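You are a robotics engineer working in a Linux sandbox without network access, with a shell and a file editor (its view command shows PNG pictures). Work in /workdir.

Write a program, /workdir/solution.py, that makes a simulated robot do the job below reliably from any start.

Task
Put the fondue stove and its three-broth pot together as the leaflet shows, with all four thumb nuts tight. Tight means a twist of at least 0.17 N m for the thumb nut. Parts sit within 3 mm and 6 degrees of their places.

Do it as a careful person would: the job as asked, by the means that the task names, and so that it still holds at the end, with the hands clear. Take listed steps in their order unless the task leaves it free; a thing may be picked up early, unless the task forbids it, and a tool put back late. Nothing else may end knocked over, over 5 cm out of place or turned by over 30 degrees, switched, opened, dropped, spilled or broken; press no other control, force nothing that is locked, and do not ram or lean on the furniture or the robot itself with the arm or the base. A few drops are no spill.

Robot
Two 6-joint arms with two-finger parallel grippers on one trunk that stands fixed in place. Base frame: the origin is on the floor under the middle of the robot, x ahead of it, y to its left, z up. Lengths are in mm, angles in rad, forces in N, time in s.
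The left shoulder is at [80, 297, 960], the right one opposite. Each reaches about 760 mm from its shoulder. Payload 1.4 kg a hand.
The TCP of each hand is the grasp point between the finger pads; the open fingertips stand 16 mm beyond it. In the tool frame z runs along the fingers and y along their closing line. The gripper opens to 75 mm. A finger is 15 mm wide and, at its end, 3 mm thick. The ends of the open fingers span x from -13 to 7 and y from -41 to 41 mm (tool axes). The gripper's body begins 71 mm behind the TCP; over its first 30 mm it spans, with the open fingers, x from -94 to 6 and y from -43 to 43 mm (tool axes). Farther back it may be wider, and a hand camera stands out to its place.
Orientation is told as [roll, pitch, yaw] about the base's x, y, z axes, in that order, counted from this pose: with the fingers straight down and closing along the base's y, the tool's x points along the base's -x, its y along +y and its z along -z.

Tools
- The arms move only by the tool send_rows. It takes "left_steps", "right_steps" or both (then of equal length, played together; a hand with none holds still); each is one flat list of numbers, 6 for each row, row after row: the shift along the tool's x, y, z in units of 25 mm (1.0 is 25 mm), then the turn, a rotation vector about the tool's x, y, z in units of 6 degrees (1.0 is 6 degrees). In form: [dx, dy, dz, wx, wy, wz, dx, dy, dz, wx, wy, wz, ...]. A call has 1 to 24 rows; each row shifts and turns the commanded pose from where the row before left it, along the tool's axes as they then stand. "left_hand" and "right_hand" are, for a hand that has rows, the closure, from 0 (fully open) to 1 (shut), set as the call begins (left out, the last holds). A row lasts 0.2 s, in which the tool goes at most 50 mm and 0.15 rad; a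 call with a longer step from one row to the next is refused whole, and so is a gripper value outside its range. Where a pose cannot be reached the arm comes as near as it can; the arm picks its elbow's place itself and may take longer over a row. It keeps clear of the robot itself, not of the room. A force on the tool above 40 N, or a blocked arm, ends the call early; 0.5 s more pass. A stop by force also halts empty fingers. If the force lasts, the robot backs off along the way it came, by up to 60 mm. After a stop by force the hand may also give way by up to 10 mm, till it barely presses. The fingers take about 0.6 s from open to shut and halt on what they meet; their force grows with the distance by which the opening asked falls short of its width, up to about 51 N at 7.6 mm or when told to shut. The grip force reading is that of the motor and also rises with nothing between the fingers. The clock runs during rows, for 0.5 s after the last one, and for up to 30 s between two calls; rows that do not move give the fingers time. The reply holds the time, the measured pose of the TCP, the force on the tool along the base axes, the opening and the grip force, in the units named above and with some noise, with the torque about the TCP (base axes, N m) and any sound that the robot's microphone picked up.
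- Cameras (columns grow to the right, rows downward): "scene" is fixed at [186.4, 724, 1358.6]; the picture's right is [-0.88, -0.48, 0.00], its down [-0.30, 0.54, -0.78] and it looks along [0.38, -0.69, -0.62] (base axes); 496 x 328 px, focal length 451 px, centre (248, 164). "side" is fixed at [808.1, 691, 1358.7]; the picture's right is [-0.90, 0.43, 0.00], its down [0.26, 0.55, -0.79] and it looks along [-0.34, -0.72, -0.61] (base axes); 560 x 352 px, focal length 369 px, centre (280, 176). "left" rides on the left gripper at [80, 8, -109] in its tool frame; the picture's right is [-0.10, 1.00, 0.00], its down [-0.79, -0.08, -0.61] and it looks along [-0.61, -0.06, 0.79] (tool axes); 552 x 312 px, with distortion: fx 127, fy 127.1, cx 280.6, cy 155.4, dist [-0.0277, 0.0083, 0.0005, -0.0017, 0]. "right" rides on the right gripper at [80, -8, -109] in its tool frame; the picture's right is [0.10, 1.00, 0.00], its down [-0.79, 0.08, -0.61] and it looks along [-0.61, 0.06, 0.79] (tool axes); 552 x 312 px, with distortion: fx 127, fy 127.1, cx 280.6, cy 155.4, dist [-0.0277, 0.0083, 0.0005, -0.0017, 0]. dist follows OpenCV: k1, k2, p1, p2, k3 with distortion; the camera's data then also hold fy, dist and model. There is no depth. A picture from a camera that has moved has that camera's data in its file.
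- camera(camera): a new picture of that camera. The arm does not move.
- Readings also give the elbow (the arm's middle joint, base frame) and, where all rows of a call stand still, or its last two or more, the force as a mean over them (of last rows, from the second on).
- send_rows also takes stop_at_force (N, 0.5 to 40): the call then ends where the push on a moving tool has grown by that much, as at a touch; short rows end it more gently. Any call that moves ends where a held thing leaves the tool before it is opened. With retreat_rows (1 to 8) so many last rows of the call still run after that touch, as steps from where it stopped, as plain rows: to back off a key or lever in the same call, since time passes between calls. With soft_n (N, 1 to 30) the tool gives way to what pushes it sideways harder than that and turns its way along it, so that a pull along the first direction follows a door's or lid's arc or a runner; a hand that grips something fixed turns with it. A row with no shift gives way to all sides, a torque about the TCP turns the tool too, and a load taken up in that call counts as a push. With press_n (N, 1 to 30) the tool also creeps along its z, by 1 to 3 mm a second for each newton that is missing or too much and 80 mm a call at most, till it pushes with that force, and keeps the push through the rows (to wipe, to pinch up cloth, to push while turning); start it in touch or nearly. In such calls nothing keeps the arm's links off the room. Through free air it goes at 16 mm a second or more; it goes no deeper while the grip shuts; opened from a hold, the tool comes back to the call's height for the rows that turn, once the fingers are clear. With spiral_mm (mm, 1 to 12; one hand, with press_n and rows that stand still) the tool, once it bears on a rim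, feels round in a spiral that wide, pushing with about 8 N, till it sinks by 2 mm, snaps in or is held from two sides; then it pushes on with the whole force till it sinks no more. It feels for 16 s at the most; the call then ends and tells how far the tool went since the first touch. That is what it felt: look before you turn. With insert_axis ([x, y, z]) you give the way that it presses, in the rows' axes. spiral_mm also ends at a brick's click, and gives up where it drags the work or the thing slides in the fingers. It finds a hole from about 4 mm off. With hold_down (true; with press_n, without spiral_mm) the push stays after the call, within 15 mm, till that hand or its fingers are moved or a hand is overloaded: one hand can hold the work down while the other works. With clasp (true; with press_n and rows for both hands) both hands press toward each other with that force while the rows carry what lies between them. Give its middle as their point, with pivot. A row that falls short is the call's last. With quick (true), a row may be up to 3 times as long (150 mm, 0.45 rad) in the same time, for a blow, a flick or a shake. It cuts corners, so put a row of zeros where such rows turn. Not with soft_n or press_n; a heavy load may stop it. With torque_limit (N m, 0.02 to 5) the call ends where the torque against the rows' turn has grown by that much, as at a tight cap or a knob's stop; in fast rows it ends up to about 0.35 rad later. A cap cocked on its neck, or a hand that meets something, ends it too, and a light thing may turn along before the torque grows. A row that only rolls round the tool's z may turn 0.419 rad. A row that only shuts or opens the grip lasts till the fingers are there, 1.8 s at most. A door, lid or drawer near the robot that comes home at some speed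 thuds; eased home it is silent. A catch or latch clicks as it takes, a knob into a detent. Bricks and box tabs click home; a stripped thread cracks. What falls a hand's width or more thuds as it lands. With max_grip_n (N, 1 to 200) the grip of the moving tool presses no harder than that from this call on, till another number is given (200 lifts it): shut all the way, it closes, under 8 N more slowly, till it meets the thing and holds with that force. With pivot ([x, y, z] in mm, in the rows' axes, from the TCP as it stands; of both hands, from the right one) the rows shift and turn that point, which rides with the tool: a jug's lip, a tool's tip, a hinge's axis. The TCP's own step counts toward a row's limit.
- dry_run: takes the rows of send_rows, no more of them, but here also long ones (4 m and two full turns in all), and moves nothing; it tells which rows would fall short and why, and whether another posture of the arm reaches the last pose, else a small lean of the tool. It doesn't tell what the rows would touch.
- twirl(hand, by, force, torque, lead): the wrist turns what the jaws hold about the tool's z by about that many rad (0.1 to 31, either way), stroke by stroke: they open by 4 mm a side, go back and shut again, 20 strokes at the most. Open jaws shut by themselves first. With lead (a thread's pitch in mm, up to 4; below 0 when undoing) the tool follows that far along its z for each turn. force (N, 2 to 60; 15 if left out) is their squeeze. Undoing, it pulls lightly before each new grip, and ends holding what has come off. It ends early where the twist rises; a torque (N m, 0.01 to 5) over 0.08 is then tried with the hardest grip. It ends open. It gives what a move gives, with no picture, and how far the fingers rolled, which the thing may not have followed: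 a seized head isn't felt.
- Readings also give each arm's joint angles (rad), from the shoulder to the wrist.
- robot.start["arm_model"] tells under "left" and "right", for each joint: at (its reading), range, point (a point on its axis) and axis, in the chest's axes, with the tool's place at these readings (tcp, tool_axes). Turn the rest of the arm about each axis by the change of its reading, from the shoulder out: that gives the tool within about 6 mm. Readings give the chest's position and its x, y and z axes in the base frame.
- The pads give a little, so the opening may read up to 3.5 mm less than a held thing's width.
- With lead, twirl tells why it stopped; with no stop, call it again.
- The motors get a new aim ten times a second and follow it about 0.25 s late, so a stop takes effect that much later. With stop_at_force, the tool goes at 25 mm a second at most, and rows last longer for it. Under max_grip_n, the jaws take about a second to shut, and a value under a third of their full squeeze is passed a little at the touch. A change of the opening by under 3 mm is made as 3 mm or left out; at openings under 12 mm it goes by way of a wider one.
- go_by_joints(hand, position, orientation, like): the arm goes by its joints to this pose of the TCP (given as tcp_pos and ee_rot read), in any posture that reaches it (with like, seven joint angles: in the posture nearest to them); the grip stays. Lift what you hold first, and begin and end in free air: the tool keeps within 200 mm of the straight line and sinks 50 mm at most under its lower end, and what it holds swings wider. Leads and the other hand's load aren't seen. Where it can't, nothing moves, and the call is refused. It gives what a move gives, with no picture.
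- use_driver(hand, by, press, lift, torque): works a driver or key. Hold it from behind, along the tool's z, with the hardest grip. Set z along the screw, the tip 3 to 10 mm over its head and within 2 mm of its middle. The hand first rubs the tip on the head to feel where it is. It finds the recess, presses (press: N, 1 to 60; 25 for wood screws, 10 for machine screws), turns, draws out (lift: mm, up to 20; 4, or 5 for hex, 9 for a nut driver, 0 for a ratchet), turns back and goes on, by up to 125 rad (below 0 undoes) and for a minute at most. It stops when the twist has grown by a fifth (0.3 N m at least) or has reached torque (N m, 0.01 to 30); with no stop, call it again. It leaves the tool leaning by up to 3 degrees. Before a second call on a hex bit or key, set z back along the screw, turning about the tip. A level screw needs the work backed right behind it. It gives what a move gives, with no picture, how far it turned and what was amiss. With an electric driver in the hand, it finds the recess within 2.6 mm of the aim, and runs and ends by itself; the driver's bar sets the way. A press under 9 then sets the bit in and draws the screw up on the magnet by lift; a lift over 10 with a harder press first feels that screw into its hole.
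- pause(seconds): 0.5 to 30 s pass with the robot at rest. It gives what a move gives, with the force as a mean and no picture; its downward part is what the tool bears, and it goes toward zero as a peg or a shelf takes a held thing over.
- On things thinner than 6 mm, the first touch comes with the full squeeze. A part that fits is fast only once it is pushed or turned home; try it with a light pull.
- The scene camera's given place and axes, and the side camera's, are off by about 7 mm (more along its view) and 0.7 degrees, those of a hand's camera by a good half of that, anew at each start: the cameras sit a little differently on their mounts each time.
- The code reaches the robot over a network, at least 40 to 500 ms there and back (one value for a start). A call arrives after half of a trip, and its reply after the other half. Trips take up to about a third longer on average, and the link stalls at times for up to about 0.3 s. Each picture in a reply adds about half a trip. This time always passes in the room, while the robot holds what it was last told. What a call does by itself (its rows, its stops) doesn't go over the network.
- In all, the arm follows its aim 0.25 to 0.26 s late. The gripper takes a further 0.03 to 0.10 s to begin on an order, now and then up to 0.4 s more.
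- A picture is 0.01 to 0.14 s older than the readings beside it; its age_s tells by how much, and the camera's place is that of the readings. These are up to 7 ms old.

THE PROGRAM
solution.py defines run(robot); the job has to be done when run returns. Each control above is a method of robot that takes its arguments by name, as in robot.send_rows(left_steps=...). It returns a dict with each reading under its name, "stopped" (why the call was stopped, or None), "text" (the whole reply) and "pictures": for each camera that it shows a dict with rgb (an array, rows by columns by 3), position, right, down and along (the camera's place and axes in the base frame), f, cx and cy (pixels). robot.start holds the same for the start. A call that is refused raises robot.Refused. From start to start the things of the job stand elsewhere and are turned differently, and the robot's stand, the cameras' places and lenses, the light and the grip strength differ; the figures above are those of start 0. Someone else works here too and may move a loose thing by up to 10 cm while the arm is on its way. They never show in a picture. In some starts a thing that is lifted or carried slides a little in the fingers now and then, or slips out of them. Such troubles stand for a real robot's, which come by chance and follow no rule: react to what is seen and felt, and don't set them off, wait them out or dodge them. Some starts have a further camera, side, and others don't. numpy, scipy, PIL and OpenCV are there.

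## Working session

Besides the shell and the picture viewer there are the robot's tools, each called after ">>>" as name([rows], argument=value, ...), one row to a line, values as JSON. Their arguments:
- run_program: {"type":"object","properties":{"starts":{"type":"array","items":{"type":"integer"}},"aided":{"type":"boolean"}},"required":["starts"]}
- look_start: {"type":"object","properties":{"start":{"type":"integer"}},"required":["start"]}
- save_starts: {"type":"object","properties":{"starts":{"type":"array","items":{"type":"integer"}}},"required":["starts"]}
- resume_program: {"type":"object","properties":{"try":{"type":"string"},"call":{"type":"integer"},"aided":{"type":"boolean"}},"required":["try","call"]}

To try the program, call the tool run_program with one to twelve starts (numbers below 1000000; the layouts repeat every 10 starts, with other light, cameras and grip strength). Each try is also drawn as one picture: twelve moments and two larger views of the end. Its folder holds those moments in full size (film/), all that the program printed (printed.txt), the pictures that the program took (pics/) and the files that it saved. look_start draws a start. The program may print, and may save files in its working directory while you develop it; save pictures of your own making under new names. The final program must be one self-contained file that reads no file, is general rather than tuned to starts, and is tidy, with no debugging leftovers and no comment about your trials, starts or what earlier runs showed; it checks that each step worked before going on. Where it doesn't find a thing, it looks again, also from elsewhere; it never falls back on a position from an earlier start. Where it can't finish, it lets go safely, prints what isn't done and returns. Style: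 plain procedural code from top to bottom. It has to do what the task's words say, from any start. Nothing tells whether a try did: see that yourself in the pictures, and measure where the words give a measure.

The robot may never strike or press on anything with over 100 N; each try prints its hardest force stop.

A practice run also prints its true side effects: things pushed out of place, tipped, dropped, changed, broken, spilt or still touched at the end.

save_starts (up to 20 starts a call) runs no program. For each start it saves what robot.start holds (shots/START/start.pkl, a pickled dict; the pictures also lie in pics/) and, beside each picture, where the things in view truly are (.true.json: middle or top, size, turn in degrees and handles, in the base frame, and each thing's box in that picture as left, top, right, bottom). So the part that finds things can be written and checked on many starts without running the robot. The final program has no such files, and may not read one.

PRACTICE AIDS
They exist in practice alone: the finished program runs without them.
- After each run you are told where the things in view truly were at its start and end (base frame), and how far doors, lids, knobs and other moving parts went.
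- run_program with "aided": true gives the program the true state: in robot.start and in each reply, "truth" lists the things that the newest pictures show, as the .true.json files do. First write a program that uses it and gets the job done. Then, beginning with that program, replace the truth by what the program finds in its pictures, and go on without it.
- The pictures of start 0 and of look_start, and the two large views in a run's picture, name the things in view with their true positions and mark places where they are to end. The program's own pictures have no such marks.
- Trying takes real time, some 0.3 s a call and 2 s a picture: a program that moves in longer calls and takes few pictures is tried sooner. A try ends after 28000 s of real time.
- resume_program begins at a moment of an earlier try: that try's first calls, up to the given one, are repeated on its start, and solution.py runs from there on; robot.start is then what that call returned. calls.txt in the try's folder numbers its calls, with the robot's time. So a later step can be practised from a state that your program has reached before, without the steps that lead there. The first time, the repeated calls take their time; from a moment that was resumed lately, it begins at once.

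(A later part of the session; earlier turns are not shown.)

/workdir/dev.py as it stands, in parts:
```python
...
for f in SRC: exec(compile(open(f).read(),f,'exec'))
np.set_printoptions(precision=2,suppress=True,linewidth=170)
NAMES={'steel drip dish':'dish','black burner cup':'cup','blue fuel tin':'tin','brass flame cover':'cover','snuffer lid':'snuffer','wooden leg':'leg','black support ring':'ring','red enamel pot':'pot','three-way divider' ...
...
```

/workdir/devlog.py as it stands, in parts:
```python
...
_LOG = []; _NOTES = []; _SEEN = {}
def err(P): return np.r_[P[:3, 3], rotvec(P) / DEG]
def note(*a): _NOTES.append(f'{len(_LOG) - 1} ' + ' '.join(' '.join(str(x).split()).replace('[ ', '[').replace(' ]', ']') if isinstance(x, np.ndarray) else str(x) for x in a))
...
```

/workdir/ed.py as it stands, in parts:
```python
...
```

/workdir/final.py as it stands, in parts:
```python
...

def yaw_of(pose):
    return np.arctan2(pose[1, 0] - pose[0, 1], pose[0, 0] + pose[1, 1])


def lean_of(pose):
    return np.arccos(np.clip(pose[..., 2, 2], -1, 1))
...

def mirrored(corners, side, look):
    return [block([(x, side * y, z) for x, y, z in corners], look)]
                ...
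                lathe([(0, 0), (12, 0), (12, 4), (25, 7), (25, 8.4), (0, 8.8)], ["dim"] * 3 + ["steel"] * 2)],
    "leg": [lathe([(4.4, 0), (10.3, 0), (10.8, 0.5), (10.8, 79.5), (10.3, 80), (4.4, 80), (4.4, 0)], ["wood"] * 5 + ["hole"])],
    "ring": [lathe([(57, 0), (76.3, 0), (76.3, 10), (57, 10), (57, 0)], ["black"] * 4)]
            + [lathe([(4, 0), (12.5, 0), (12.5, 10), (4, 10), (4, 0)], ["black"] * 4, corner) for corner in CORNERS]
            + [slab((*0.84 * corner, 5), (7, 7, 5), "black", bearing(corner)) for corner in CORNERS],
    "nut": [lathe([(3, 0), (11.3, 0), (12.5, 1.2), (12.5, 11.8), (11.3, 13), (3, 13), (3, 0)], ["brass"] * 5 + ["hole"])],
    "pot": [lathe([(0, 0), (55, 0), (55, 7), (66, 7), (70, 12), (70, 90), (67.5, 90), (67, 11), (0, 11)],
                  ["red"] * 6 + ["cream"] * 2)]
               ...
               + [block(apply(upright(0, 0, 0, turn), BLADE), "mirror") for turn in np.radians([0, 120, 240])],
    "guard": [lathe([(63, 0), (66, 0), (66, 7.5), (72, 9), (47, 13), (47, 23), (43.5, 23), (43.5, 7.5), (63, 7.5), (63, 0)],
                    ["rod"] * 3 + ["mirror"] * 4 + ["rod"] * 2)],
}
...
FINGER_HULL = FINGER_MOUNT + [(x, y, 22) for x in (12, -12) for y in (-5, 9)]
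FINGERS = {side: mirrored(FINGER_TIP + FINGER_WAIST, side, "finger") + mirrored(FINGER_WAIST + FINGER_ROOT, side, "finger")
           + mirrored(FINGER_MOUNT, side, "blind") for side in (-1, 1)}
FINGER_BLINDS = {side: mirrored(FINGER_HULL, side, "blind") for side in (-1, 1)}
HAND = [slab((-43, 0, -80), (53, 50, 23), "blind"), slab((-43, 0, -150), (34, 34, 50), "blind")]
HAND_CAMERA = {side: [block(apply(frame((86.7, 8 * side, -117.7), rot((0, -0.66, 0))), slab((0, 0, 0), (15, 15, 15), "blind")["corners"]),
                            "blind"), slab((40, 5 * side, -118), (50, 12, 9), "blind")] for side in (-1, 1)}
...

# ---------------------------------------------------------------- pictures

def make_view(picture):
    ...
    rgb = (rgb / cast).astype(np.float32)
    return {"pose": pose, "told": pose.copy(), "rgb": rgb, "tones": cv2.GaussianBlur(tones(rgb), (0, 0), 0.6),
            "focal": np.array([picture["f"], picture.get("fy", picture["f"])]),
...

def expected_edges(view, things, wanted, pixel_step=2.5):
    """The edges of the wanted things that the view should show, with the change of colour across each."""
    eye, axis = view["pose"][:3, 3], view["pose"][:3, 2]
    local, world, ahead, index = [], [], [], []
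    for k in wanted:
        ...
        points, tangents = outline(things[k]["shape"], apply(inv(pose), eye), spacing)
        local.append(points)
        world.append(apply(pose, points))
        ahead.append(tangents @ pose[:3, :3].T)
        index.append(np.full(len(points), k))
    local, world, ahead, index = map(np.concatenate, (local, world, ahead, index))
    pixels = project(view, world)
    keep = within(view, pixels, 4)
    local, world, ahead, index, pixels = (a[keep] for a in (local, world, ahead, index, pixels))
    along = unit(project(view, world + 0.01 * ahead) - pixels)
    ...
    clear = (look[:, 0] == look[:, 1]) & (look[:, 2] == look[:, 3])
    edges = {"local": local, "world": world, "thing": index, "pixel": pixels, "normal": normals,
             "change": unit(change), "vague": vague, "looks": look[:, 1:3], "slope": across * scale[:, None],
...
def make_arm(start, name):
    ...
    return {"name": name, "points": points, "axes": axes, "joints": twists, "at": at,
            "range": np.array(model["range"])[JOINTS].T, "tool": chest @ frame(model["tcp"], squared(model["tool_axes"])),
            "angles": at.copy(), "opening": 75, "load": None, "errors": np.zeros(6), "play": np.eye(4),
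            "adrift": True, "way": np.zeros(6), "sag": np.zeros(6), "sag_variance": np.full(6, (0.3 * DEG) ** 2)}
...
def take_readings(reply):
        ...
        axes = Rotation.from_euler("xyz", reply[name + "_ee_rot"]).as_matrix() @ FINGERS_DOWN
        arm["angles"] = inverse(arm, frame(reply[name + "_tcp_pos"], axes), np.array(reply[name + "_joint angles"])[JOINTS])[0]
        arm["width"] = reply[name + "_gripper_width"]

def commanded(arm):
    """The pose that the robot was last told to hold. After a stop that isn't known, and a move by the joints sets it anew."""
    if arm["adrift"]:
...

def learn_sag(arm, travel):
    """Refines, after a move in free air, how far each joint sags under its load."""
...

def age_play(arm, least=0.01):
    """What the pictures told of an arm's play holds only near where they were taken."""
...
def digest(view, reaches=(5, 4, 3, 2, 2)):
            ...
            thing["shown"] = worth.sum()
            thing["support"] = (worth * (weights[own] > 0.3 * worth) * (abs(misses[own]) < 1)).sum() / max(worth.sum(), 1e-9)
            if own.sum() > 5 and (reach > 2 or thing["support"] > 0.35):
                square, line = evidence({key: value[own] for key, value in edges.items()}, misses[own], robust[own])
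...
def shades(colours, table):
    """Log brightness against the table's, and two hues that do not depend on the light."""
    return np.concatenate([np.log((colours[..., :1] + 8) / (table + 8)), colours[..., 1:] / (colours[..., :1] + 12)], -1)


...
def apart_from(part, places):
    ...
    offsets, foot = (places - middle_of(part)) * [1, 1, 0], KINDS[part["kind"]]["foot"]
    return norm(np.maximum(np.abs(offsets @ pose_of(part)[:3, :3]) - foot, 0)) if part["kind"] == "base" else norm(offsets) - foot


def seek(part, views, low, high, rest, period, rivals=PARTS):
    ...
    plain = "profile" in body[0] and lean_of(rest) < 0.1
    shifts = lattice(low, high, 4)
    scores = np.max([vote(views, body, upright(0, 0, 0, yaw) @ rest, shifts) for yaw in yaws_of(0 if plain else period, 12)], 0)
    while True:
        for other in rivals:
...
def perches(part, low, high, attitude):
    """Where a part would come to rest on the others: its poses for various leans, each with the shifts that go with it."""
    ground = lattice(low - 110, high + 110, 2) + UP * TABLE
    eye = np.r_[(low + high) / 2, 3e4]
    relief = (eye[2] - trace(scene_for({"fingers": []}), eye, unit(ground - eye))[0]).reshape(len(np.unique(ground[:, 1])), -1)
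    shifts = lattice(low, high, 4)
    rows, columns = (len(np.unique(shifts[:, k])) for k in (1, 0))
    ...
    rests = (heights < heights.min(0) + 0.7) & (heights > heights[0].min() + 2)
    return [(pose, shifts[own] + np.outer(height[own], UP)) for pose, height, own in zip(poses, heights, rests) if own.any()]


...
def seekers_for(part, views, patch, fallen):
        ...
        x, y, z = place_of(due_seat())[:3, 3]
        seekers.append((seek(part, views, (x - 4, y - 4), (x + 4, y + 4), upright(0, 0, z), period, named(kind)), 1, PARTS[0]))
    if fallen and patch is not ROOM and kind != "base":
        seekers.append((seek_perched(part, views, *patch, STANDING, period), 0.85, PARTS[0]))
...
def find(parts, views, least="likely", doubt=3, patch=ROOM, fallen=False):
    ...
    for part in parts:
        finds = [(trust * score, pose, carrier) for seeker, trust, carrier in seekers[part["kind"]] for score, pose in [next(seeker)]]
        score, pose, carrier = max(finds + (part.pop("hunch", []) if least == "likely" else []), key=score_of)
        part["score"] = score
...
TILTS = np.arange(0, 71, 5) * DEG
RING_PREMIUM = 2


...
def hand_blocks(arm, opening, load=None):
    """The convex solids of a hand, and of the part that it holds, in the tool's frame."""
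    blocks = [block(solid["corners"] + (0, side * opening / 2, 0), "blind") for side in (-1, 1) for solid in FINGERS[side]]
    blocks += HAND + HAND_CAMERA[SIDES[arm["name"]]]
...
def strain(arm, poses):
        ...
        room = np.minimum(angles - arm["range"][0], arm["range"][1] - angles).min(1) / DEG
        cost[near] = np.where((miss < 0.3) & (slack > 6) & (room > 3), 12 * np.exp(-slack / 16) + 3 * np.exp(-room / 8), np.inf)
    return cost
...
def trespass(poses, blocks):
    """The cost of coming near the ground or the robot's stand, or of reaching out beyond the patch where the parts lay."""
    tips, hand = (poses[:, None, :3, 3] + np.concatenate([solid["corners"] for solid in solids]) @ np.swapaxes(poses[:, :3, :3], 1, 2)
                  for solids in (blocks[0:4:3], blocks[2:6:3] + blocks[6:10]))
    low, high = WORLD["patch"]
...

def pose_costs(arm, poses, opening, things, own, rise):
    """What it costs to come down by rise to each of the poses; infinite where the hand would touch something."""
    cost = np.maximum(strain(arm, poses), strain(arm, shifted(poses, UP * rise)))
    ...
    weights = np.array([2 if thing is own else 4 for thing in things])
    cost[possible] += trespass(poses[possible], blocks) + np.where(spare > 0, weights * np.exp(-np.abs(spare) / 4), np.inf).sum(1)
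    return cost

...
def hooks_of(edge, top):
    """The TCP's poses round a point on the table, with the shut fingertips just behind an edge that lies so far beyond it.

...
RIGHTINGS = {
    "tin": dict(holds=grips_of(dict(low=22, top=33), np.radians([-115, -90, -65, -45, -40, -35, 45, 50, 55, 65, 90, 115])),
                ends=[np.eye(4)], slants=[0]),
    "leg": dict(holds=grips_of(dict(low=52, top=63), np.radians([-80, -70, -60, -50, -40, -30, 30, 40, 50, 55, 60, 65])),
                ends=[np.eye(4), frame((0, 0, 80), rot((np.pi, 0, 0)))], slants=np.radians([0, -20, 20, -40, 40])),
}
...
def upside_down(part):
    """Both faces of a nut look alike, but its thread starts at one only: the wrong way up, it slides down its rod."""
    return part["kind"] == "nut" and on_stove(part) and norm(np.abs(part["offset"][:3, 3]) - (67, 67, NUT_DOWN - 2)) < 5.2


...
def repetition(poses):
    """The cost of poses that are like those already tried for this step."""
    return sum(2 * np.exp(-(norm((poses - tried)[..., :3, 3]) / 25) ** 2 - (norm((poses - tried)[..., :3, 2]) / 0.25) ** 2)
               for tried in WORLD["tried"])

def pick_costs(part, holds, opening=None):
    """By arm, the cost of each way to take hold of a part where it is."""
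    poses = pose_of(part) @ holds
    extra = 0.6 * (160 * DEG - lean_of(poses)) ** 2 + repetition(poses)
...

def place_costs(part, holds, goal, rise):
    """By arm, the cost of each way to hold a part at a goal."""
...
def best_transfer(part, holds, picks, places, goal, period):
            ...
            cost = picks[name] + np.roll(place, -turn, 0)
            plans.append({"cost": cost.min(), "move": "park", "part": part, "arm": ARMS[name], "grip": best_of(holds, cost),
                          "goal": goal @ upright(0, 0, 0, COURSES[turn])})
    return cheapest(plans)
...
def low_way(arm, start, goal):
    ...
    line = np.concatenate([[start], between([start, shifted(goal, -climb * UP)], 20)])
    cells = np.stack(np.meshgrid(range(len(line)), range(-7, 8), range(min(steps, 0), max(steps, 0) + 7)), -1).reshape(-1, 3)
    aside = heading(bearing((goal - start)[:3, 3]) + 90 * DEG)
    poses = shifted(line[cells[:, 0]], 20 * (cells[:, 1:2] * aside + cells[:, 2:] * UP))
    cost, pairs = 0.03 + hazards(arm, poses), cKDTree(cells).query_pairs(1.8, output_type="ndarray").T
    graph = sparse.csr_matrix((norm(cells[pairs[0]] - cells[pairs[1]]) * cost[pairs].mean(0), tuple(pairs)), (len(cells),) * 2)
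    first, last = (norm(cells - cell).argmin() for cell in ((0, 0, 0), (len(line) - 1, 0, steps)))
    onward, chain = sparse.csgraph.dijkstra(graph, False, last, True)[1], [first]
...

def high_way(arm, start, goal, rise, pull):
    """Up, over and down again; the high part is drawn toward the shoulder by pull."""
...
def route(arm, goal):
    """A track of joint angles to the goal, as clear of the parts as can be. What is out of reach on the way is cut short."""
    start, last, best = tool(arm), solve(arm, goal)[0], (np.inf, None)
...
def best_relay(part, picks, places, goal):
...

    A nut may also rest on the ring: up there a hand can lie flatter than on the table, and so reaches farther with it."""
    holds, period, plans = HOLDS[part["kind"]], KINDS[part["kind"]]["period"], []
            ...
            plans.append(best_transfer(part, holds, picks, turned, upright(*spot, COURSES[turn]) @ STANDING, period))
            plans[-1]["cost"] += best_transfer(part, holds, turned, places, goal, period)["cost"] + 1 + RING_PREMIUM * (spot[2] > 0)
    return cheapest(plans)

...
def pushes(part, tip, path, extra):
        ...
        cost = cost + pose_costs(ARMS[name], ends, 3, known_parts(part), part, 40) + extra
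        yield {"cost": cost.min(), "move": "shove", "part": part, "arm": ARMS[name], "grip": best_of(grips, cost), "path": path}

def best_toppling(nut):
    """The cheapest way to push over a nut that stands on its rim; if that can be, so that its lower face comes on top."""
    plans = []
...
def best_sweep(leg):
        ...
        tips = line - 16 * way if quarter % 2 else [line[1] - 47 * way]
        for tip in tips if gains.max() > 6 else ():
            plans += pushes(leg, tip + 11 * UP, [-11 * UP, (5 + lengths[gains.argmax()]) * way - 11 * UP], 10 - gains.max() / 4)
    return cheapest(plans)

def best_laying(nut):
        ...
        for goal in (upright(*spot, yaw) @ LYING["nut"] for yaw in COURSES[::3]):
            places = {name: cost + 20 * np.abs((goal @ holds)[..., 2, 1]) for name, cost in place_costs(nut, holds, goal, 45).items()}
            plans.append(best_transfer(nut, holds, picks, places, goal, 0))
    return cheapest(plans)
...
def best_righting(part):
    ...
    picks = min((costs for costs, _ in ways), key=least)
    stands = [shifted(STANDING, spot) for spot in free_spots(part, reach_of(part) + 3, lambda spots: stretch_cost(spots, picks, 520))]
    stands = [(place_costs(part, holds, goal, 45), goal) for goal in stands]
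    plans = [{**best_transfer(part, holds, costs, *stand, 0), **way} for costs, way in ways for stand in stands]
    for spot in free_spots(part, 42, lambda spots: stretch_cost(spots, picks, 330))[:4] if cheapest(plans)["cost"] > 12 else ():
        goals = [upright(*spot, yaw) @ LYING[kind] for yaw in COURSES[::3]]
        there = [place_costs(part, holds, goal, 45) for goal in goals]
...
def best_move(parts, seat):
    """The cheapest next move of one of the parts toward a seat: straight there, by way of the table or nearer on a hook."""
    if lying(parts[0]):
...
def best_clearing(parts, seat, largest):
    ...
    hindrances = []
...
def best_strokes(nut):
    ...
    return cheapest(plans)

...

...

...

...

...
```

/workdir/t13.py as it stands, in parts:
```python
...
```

```bash
cd /workdir; cp -r src src_v10; cat > v/e.py <<'E'
exec(open('ed.py').read())
import re
def rename(f,func,a,b):
    f='src/'+f+'.py';s=open(f).read();i=s.index('def '+func+'(');m=re.search(r'\n\n\n|\Z',s[i:]);j=i+m.start()
    body=s[i:j];parts=re.split(r'(""".*?"""|"[^"\n]*")',body,flags=re.S)
    body=''.join(p if k%2 else re.sub(r'(?<![\w.])'+a+r'\b',b,p) for k,p in enumerate(parts));open(f,'w').write(s[:i]+body+s[j:])
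for f,func,a,b in [('b0_solids','block','look','finish'),('b0_solids','slab','look','finish'),('b1_shapes','mirrored','look','finish'),('c_see','trace','look','met'),('c_see','expected_edges','look','met'),
   ('d_arm','learn_sag','travel','turned'),('e_track','age_play','least','loss'),('f_find','rate','look','looks'),('f_find','find','least','demand'),('g_plan','strain','lower','fore'),
   ('g_plan','pose_costs','rise','descent'),('g_plan','place_costs','rise','descent'),('g_plan','high_way','rise','lift'),('g_plan','route','rise','lift'),('h_survey','fits_better','least','wanted'),('i_work','sink','play','slack')]: rename(f,func,a,b)
sub('g_plan','What it costs to come down by rise to each of the poses;','What it costs to come down so far to each of the poses;')
sub('i_work','off by more than the play."""','off by more than the slack."""')
sub('a_math','''def yaw_of(pose):
    return np.arctan2(pose[1, 0] - pose[0, 1], pose[0, 0] + pose[1, 1])


''','')
sub('c_see','''"pose": pose, "told": pose.copy(), ''','''"pose": pose, ''')
sub('c_see','''    local, world, ahead, index = [], [], [], []''','''    world, ahead, index = [], [], []''')
sub('c_see','''        local.append(points)\n''','')
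sub('c_see','''    local, world, ahead, index = map(np.concatenate, (local, world, ahead, index))''','''    world, ahead, index = map(np.concatenate, (world, ahead, index))''')
sub('c_see','''    local, world, ahead, index, pixels = (a[keep] for a in (local, world, ahead, index, pixels))''','''    world, ahead, index, pixels = (a[keep] for a in (world, ahead, index, pixels))''')
sub('c_see','''{"local": local, "world"''','''{"world"''')
sub('b1_shapes','''(4.4, 80), (4.4, 0)], ["wood"]''','''(4.4, 80), (4.4, 0)],\n                  ["wood"]''')
sub('b1_shapes','''(3, 13), (3, 0)], ["brass"]''','''(3, 13), (3, 0)],\n                  ["brass"]''')
sub('b1_shapes','''(43.5, 23), (43.5, 7.5), (63, 7.5), (63, 0)],
                    ["rod"]''','''(43.5, 23), (43.5, 7.5),
                     (63, 7.5), (63, 0)], ["rod"]''')
between('b1_shapes','FINGERS = {side','FINGER_BLINDS','''FINGERS = {side: mirrored(FINGER_TIP + FINGER_WAIST, side, "finger")
           + mirrored(FINGER_WAIST + FINGER_ROOT, side, "finger")
           + mirrored(FINGER_MOUNT, side, "blind") for side in (-1, 1)}
''')
between('b1_shapes','HAND_CAMERA = ',None,'''CAMERA_BODY = slab((0, 0, 0), (15, 15, 15), "blind")["corners"]
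HAND_CAMERA = {side: [block(apply(frame((86.7, 8 * side, -117.7), rot((0, -0.66, 0))), CAMERA_BODY), "blind"),
                      slab((40, 5 * side, -118), (50, 12, 9), "blind")] for side in (-1, 1)}
''')
sub('d_arm','''[JOINTS].T, "tool":''','''[JOINTS].T,\n            "tool":''')
sub('d_arm','''        arm["angles"] = inverse(arm, frame(reply[name + "_tcp_pos"], axes), np.array(reply[name + "_joint angles"])[JOINTS])[0]
''','''        angles = np.array(reply[name + "_joint angles"])[JOINTS]
        arm["angles"] = inverse(arm, frame(reply[name + "_tcp_pos"], axes), angles)[0]
''')
sub('d_arm','''The pose that the robot was last told to hold. After a stop that isn't known, and a move by the joints sets it anew.''','''The pose that the robot was last told to hold. A stop makes it unknown; a move by the joints sets it anew.''')
sub('e_track','''            thing["support"] = (worth * (weights[own] > 0.3 * worth) * (abs(misses[own]) < 1)).sum() / max(worth.sum(), 1e-9)
''','''            hits = (weights[own] > 0.3 * worth) & (abs(misses[own]) < 1)
            thing["support"] = (worth * hits).sum() / max(worth.sum(), 1e-9)
''')
sub('f_find','''    return np.concatenate([np.log((colours[..., :1] + 8) / (table + 8)), colours[..., 1:] / (colours[..., :1] + 12)], -1)
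''','''    brightness, hues = colours[..., :1], colours[..., 1:]
    return np.concatenate([np.log((brightness + 8) / (table + 8)), hues / (brightness + 12)], -1)
''')
sub('f_find','''    return norm(np.maximum(np.abs(offsets @ pose_of(part)[:3, :3]) - foot, 0)) if part["kind"] == "base" else norm(offsets) - foot
''','''    if part["kind"] == "base":
        return norm(np.maximum(np.abs(offsets @ pose_of(part)[:3, :3]) - foot, 0))
    return norm(offsets) - foot
''')
sub('f_find','''    shifts = lattice(low, high, 4)
    scores = np.max([vote(views, body, upright(0, 0, 0, yaw) @ rest, shifts) for yaw in yaws_of(0 if plain else period, 12)], 0)
''','''    shifts, yaws = lattice(low, high, 4), yaws_of(0 if plain else period, 12)
    scores = np.max([vote(views, body, upright(0, 0, 0, yaw) @ rest, shifts) for yaw in yaws], 0)
''')
sub('f_find','its poses for various leans, each with the shifts that go with it.','poses of various leans, each with its shifts.')
sub('f_find','''    relief = (eye[2] - trace(scene_for({"fingers": []}), eye, unit(ground - eye))[0]).reshape(len(np.unique(ground[:, 1])), -1)
''','''    depth = trace(scene_for({"fingers": []}), eye, unit(ground - eye))[0]
    relief = (eye[2] - depth).reshape(len(np.unique(ground[:, 1])), -1)
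''')
sub('f_find','''np.outer(height[own], UP)) for pose''','''np.outer(height[own], UP))\n            for pose''')
sub('f_find','''        seekers.append((seek(part, views, (x - 4, y - 4), (x + 4, y + 4), upright(0, 0, z), period, named(kind)), 1, PARTS[0]))
''','''        in_seat = seek(part, views, (x - 4, y - 4), (x + 4, y + 4), upright(0, 0, z), period, named(kind))
        seekers.append((in_seat, 1, PARTS[0]))
''')
sub('f_find','''in seekers[part["kind"]] for score, pose in''','''in seekers[part["kind"]]\n                 for score, pose in''')
sub('g_plan','''0), "blind") for side in (-1, 1) for solid in FINGERS[side]]''','''0), "blind")\n              for side in (-1, 1) for solid in FINGERS[side]]''')
sub('g_plan','''        cost[near] = np.where((miss < 0.3) & (slack > 6) & (room > 3), 12 *''','''        possible = (miss < 0.3) & (slack > 6) & (room > 3)\n        cost[near] = np.where(possible, 12 *''')
sub('g_plan','or of reaching out beyond the patch where the parts lay.','or of reaching beyond the parts\' patch.')
sub('g_plan','''    tips, hand = (poses[:, None, :3, 3] + np.concatenate([solid["corners"] for solid in solids]) @ np.swapaxes(poses[:, :3, :3], 1, 2)
''','''    places, axes = poses[:, None, :3, 3], np.swapaxes(poses[:, :3, :3], 1, 2)
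    tips, hand = (places + np.concatenate([solid["corners"] for solid in solids]) @ axes
''')
sub('g_plan','''    cost[possible] += trespass(poses[possible], blocks) + np.where(spare > 0, weights * np.exp(-np.abs(spare) / 4), np.inf).sum(1)
''','''    crowding = np.where(spare > 0, weights * np.exp(-np.abs(spare) / 4), np.inf).sum(1)
    cost[possible] += trespass(poses[possible], blocks) + crowding
''')
sub('g_plan','just behind an edge that lies so far beyond it.','just behind an edge so far beyond it.')
sub('g_plan','top=33), np.radians','top=33),\n                               np.radians')
sub('g_plan','top=63), np.radians','top=63),\n                               np.radians')
sub('g_plan','''    return part["kind"] == "nut" and on_stove(part) and norm(np.abs(part["offset"][:3, 3]) - (67, 67, NUT_DOWN - 2)) < 5.2
''','''    slid_down = norm(np.abs(part["offset"][:3, 3]) - (67, 67, NUT_DOWN - 2)) < 5.2
    return part["kind"] == "nut" and on_stove(part) and slid_down
''')
between('g_plan','    return sum(2 * np.exp(-(norm((poses - tried)','\n\ndef pick_costs','''    steps = [poses - tried for tried in WORLD["tried"]]
    return sum(2 * np.exp(-(norm(step[..., :3, 3]) / 25) ** 2 - (norm(step[..., :3, 2]) / 0.25) ** 2) for step in steps)
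''')
sub('g_plan','''"arm": ARMS[name], "grip": best_of(holds, cost),
                          "goal"''','''"arm": ARMS[name],
                          "grip": best_of(holds, cost), "goal"''')
sub('g_plan','''    cells = np.stack(np.meshgrid(range(len(line)), range(-7, 8), range(min(steps, 0), max(steps, 0) + 7)), -1).reshape(-1, 3)
''','''    levels = range(min(steps, 0), max(steps, 0) + 7)
    cells = np.stack(np.meshgrid(range(len(line)), range(-7, 8), levels), -1).reshape(-1, 3)
''')
sub('g_plan','''    graph = sparse.csr_matrix((norm(cells[pairs[0]] - cells[pairs[1]]) * cost[pairs].mean(0), tuple(pairs)), (len(cells),) * 2)
''','''    tolls = norm(cells[pairs[0]] - cells[pairs[1]]) * cost[pairs].mean(0)
    graph = sparse.csr_matrix((tolls, tuple(pairs)), (len(cells),) * 2)
''')
sub('g_plan','as clear of the parts as can be. What is out of reach on the way is cut short.','as clear of the parts as can be; what is out of reach is cut short.')
sub('g_plan','and so reaches farther with it.','and so reaches farther.')
sub('g_plan','''            plans[-1]["cost"] += best_transfer(part, holds, turned, places, goal, period)["cost"] + 1 + RING_PREMIUM * (spot[2] > 0)
''','''            onward = best_transfer(part, holds, turned, places, goal, period)
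            plans[-1]["cost"] += onward["cost"] + 1 + 2 * (spot[2] > 0)
''')
sub('g_plan','RING_PREMIUM = 2\n','')
sub('g_plan','''"arm": ARMS[name], "grip": best_of(grips, cost), "path": path}''','''"arm": ARMS[name],\n               "grip": best_of(grips, cost), "path": path}''')
sub('g_plan','a nut that stands on its rim; if that can be, so that its lower face comes on top.','a nut that stands on its rim, best so that its lower face comes on top.')
sub('g_plan','''        for tip in tips if gains.max() > 6 else ():
            plans += pushes(leg, tip + 11 * UP, [-11 * UP, (5 + lengths[gains.argmax()]) * way - 11 * UP], 10 - gains.max() / 4)
''','''        path = [-11 * UP, (5 + lengths[gains.argmax()]) * way - 11 * UP]
        for tip in tips if gains.max() > 6 else ():
            plans += pushes(leg, tip + 11 * UP, path, 10 - gains.max() / 4)
''')
sub('g_plan','''[..., 2, 1]) for name, cost in place_costs''','''[..., 2, 1])\n                      for name, cost in place_costs''')
sub('g_plan','''    stands = [shifted(STANDING, spot) for spot in free_spots(part, reach_of(part) + 3, lambda spots: stretch_cost(spots, picks, 520))]
''','''    free = free_spots(part, reach_of(part) + 3, lambda spots: stretch_cost(spots, picks, 520))
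    stands = [shifted(STANDING, spot) for spot in free]
''')
sub('g_plan','''    for spot in free_spots(part, 42, lambda spots: stretch_cost(spots, picks, 330))[:4] if cheapest(plans)["cost"] > 12 else ():
''','''    if cheapest(plans)["cost"] <= 12:
        return cheapest(plans)
    for spot in free_spots(part, 42, lambda spots: stretch_cost(spots, picks, 330))[:4]:
''')
sub('g_plan','The cheapest next move of one of the parts toward a seat:','The cheapest next move of a part toward a seat:')
sub('g_plan','The cheapest way to take away a part, with a foot of at most that radius, that stands in the way of the next move.','The cheapest way to take away a part, with a foot of at most that radius, that hinders the next move.')
sub('g_plan','''"span": COURSES[count - 1], "grip"''','''"span": COURSES[count - 1],\n                          "grip"''')
sub('h_survey','''"cup", "leg"), ("dish"''','''"cup", "leg"),\n                  ("dish"''')
sub('h_survey','''"offset": np.eye(4), "found": False''','''"offset": np.eye(4),\n                    "found": False''')
sub('h_survey','Whether a part shows at least so well in a view at the pose just given to it; if not, all is set back as it was earlier.','Whether a part shows as well as wanted at the pose just given to it; if not, all is set back as it was.')
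sub('h_survey',"Tries whether the pot's handles fit a view clearly better if it is turned by more than their edges can be followed.","Tries whether the pot has turned by more than the edges of its handles can be followed.")
sub('h_survey','Tells whether a close view shows the other of the two.','Tells whether a close view shows the other.')
sub('h_survey','A fallen tin has one outline from both ends, but its paste is paler than its rim. Turns it round if it was mistaken.','A fallen tin has one outline from both ends, but its paste is paler than its rim. Turns it round if need be.')
sub('i_work','''        check(part["kind"] != "tin" or not lying(part) or not shows_other_end(part, view), "the tin lies the other way round")
''','''        if part["kind"] == "tin" and lying(part):
            check(not shows_other_end(part, view), "the tin lies the other way round")
''')
sub('i_work','''    grasp(part, arm, inv(pose_of(part)) @ swung(part, grip, slant) @ grip, GRIPS[part["kind"]]["opening"] + 40 * abs(slant))
''','''    opening = GRIPS[part["kind"]]["opening"] + 40 * abs(slant)
    grasp(part, arm, inv(pose_of(part)) @ swung(part, grip, slant) @ grip, opening)
''')
sub('i_work','Lowers the held part into the mouth of its seat, feeling round where it meets the rim.','Lowers the held part into its seat\'s mouth, feeling round if it meets the rim.')
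sub('i_work','or till it binds. Tells whether it stayed in the seat.','or till it binds. Tells whether it stayed in.')
sub('i_work','Gets the held part into its seat; where it catches, it is lifted and tried close by.','Gets the held part into its seat; where it catches, it is tried again close by.')
sub('i_work',"shifts the stack by one of its parts till it is near the stove's axis.","shifts it by one of its parts till it is near the stove's axis.")
sub('i_work','''        seat["offset"] = inv(pose_of(PARTS[0])) @ frame(apply(pose_of(PARTS[0]), seat["offset"][:3, 3]), plan["goal"][:3, :3])
''','''        base = pose_of(PARTS[0])
        seat["offset"] = inv(base) @ frame(apply(base, seat["offset"][:3, 3]), plan["goal"][:3, :3])
''')
sub('i_work','''"shifts": 0, "offset"''','''"shifts": 0,\n             "offset"''')
E
python v/e.py; sed -i "s/^def err(P): return np.r_/def yaw_of(pose): return np.arctan2(pose[1, 0] - pose[0, 1], pose[0, 0] + pose[1, 1])\n&/" devlog.py; sed -i "s/^np.set_printoptions(precision=2,suppress=True,linewidth=170)/&\ndef yaw_of(pose): return np.arctan2(pose[1, 0] - pose[0, 1], pose[0, 0] + pose[1, 1])/" dev.py
sed -i "s/('track = \[foot - goal\]',/('part[\"score\"] = score','track = [foot - goal]',/" strip.py; python strip.py; awk 'length>120' final.py; grep -n "least=\|rise=\|play=" final.py | head -20; grep -n "score\"\]" final.py; cat v/p1.txt | cut -c1-1500
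```

```text
249:    "dish": dict(on="base", height=12, entry=6, rim=47, play=1.5),
250:    "cup": dict(on="dish", height=16, entry=6.5, rim=29, play=1.5),
251:    "tin": dict(on="cup", height=20, entry=24, rim=25, play=1),
252:    "cover": dict(on="tin", height=44, entry=14, rim=26, play=1),
253:    "snuffer": dict(on="cover", height=59, entry=4, rim=12, play=1.2, blur=2,
255:    "leg": dict(on="base", height=18, entry=101, rim=4, play=1.2),
256:    "ring": dict(on="base", height=98, entry=21, rim=80, play=0.8),
257:    "nut": dict(on="base", height=114, entry=5, rim=3, play=0.2),
258:    "pot": dict(on="ring", height=100, entry=8, rim=55, play=1.8, yaw=90 * DEG, stack=("pot",), limit=1.3),
259:    "divider": dict(on="pot", height=112, entry=79, rim=50, play=1.2, bevel=4.5, drop=4.5),
260:    "guard": dict(on="pot", height=183, entry=8, rim=60, play=1.5, drop=3, blur=2, stack=("guard",), limit=2.3),
2 draw base 692 [651   0] [-30   0   0]| TROUBLE  | dis L 10.0 t50  e50/75| cup L 7.1 t45  e95/62| tin L 4.9 t45  e121/62| park cover [419  -8 740] L 6.9 t20  e93/88| cov R 4.4 t45  e121/61| snu L 4.5 t50  e133/70| leg L 2.6 t65  e127/73| leg R 2.8 t65  e107/73| leg L 0.8 t45  e107/95| leg L 1.0 t55  e110/84| rin L 2.4 t50  e70/75| park nut [621  66 848] L 7.1 t45  e127/69| nut L 2.8 t65  e93/75| [l span 40 t65 c16.3 e50]| park nut [621  66 848] L 7.3 t45  e118/69| nut R 3.0 t70  e74/81| [r span 40 t65 c16.3 e50]| nut L 1.3 t40  e105/86| [l span 100 t40 c6.0 e59]| pot R 6.8 t55  e51/67| div R 1.6 t70  e114/84| gua R 3.2 t55  e90/68 27s
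```

```bash
cd /workdir; export OMP_NUM_THREADS=1 OPENBLAS_NUM_THREADS=1; cat > eq.py <<'E'
# eq.py file run: replays a logged run with a program file and compares every call
import pickle,glob,os,sys,time,cv2,numpy as np
prog=sys.argv[1]
for run in sys.argv[2:]:
  L=pickle.load(open(f'runs/{run}/log.pkl','rb'))
  F={c:sorted(glob.glob(f'runs/{run}/pics/*_{c}.png'),key=lambda f:int(os.path.basename(f).split('_')[0])) for c in('left','right','scene','side')}
  for name,k,r in L:
    r.pop('truth',None)
    for c,p in r.get('pictures',{}).items(): p['file']=F[c].pop(0)
  def full(r):
    r=dict(r);r['pictures']={c:dict(p,rgb=cv2.imread(p['file'])[...,::-1]) for c,p in r.get('pictures',{}).items()};return r
  class R:
    class Refused(Exception): pass
    n=0;worst=0;start=full(L[0][2])
    def __getattr__(s,name):
      def f(**k):
        s.n+=1
        if s.n>=len(L) or L[s.n][0]!=name or set(k)!=set(L[s.n][1]): raise SystemExit(f'differs at {s.n} of {len(L)}: {name} {list(k)}')
        for key,v in k.items():
          w=L[s.n][1][key]
          d=0 if isinstance(v,str) and v==w else 9 if isinstance(v,str) or np.shape(v)!=np.shape(w) else np.abs(np.subtract(v,w)).max()
          s.worst=max(s.worst,d)
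          if d>0.05: raise SystemExit(f'differs at {s.n} of {len(L)}: {key} by {d}')
        return full(L[s.n][2])
      return f
  G={};exec(compile(open(prog).read(),prog,'exec'),G);r=R();t0=time.time()
  try: G['run'](r)
  except SystemExit as e: print(run,e)
  print(run,'calls',r.n,'of',len(L)-1,'worst',r.worst,f'{time.time()-t0:.0f}s',flush=True)
E
cat v/p1.txt | cut -c1-900; (python eq.py final.py 030_start118 030_start71 > v/eq1.txt 2>&1 &); timeout 560 python eq.py final.py 030_start114 030_start109; cat v/eq1.txt
```

```text
2 draw base 692 [651   0] [-30   0   0]| TROUBLE  | dis L 10.0 t50  e50/75| cup L 7.1 t45  e95/62| tin L 4.9 t45  e121/62| park cover [419  -8 740] L 6.9 t20  e93/88| cov R 4.4 t45  e121/61| snu L 4.5 t50  e133/70| leg L 2.6 t65  e127/73| leg R 2.8 t65  e107/73| leg L 0.8 t45  e107/95| leg L 1.0 t55  e110/84| rin L 2.4 t50  e70/75| park nut [621  66 848] L 7.1 t45  e127/69| nut L 2.8 t65  e93/75| [l span 40 t65 c16.3 e50]| park nut [621  66 848] L 7.3 t45  e118/69| nut R 3.0 t70  e74/81| [r span 40 t65 c16.3 e50]| nut L 1.3 t40  e105/86| [l span 100 t40 c6.0 e59]| pot R 6.8 t55  e51/67| div R 1.6 t70  e114/84| gua R 3.2 t55  e90/68 27s
Trouble with the nut: a part slipped out of the left hand
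The stove is put together.
030_start114 calls 1445 of 1445 worst 0 285s
Trouble with the cup: a part slipped out of the right hand
Trouble with the pot: a part slipped out of the right hand
The stove is put together.
030_start109 calls 1238 of 1238 worst 0 264s
The stove is put together.
030_start118 calls 1388 of 1388 worst 0 328s
```

```bash
cd /workdir; export OMP_NUM_THREADS=1 OPENBLAS_NUM_THREADS=1; ps aux | grep -E "t13|eq.py" | grep -v grep | cut -c1-150; cat v/eq1.txt; wc v/p1.txt; timeout 400 python t13.py 3 4 0 6 | sed 's/.*\(| pot.*\)/\1/' | cut -c1-300
```

```text
The stove is put together.
030_start118 calls 1388 of 1388 worst 0 328s
   5  604 2820 v/p1.txt
| pot R 2.6 t55  e73/77| div R 1.4 t70  e130/89| gua R 1.6 t50  e115/81 76s
| pot R 1.4 t45  e78/90| div R 0.7 t55  e130/100| gua R 1.4 t45  e132/87 22s
| pot R 1.0 t40  e94/84| div R 0.9 t55  e122/95| gua R 1.5 t45  e134/83 15s
| pot R 1.1 t45  e104/84| div R 1.0 t55  e131/95| gua R 1.3 t40  e126/90 16s
```

```bash
cd /workdir; grep -n "#" final.py | cut -c1-150 | grep -v -- "-----"; grep -n -i -E "trial|debug|earlier run|start [0-9]|note\(|open\(|pickle" final.py; cp final.py solution.py; cp -r src src_v11; cp final.py final_v11.py; head -30 solution.py; tail -50 solution.py; cat v/eq1.txt
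```

```text
118:# A look has a colour, on a table of brightness 160, and spreads of log brightness and of two hues.
119:# The first four are vague: they may be brighter or darker than what lies beside them.
209:# foot: radius on the table; period: degrees after which it looks the same (0: round);
210:# sure, likely: the scores that count as a find in one picture and in several.
227:# width: what lies between the pads; opening: on the way there; low, top: the heights between which the pads hold;
228:# wall: for a part that is held by its wall, that wall's radius.
244:# The leaflet's steps in order. height: of the part's place above the table; entry: how far above that place it first
245:# meets its seat; rim: the radius at which it does; play: the room that the seat leaves; yaw: its turn on the base;
246:# bevel: the height of a bevel at its foot that leads it in; drop: how far above its place it is let go;
247:# blur: how poorly it shows in the fingers; stack: the parts that then have to lie within limit of the stove's axis.
262:NUT_DOWN = 108.0  # the height of a nut that bears on the ring
263:TWIST = 0.33  # N m; well above what counts as tight, as the joints' friction shows in the reading
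264:SLIPPING_TWIST = 0.24  # N m; asked for once the pads must be slipping round a nut
482:DEAD_BANDS = np.array([0.05, 0.32, 0.1, 0.65, 0.35, 0.45]) * DEG  # how far friction holds each joint back
483:SCATTER = np.array([0.08, 0.15, 0.3, 0.25, 0.2, 0.2]) * DEG  # how far off its forecast a joint comes to rest
715:# One Kalman filter holds the arms' errors, the cameras' mounts and the parts. Each camera and part
716:# has an offset from its carrier: the room (None), an arm or the stove's base.
719:CAMERA_PLACE = np.array([80.1, 7.9, -109.3])  # of the left hand's camera, in the tool's frame
1275:# For parts that have fallen over: the holds that can stand them up, the ends that may come on top,
1276:# and the angles by which the jaws may shut aslant.
1312:        extra[np.abs(holds[..., 1, 3]) < 30] = np.inf  # a finger that meets a handle turns the pot
1660:# Where the hands wait: x, y, z, course and tilt in degrees.
1699:# Where the left and the right hand look from: x, y, z, course and tilt in degrees.
2069:# Where a part is tried in turn, in mm along and across the camera's line of sight.
454:    """How well the picture shows each expected edge at the given pixels (edges by trials by 2)."""
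"""Puts the fondue stove and its three-broth pot together, in the order of the leaflet.

The hands' cameras find the parts by the edges of their known shapes, and keep track of them and of the arms' errors.
For each seat in turn a grip is planned, the part is fetched and fed in, and a picture tells whether it sits.
The thumb nuts are turned down stroke by stroke till their twist stops the wrist. After a mishap the hands are freed,
what is lost is sought, and the step is taken up again. Lengths are in mm and angles in rad.
"""

import cv2
import numpy as np
from scipy import ndimage, sparse
from scipy.spatial import ConvexHull, cKDTree
from scipy.spatial.transform import Rotation


# ---------------------------------------------------------------- frames

DEG = np.pi / 180
UP = np.array([0.0, 0.0, 1.0])
TABLE = 740.0
FINGERS_DOWN = np.diag([-1.0, 1.0, -1.0])


def check(condition, trouble):
    if not condition:
        raise RuntimeError(trouble)


def rot(vector):
    vector = np.array(vector, float)
                return True
        except Exception as trouble:
            print(f"Trouble with the {seat['kind']}: {trouble}")
            calm = False
    return False


def list_seats():
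    return [{"bevel": 0, "drop": 0.08 * facts["entry"], **facts, "kind": kind, "done": False, "shifts": 0,
             "offset": upright(*spot, facts["height"], facts.get("yaw", 0))}
            for kind, facts in SEATS.items() for spot in (CORNERS if KINDS[kind]["count"] > 1 else [(0, 0)])]


def assemble():
    for seat in WORLD["seats"]:
        seat["done"] = seat["done"] or fill(seat)
        if not seat["done"]:
            break


def begin(robot):
    connect(robot)
    start_tracking(robot.start)
    WORLD.update(seats=list_seats(), tried=[], draws=0)
    survey()
    WORLD["first_place"] = pose_of(PARTS[0])[:3, 3]


def withdraw():
    """Leaves the hands empty and clear of the table."""
    for _ in range(3):
        try:
            if not all(seat["done"] for seat in WORLD["seats"]):
                free_hands()
            for arm in ARMS.values():
                send_home(arm)
            return
        except Exception as trouble:
            print(f"Trouble in withdrawing: {trouble}")


def run(robot):
    try:
        begin(robot)
        assemble()
    except Exception as trouble:
        print(f"Trouble in looking about: {trouble}")
    withdraw()
    undone = [seat["kind"] for seat in WORLD["seats"] if not seat["done"]]
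    print("Not done: " + ", ".join(undone) if undone else "The stove is put together.")
The stove is put together.
030_start118 calls 1388 of 1388 worst 0 328s
```

```bash
cd /workdir; sed -i 's/(edges by trials by 2)/(edges by places by 2)/' src/c_see.py; python strip.py; cp final.py solution.py; cp final.py final_v11.py; cp src/c_see.py src_v11/; python -c "import solution"; cat v/eq1.txt
```

```text
The stove is put together.
030_start118 calls 1388 of 1388 worst 0 328s
```

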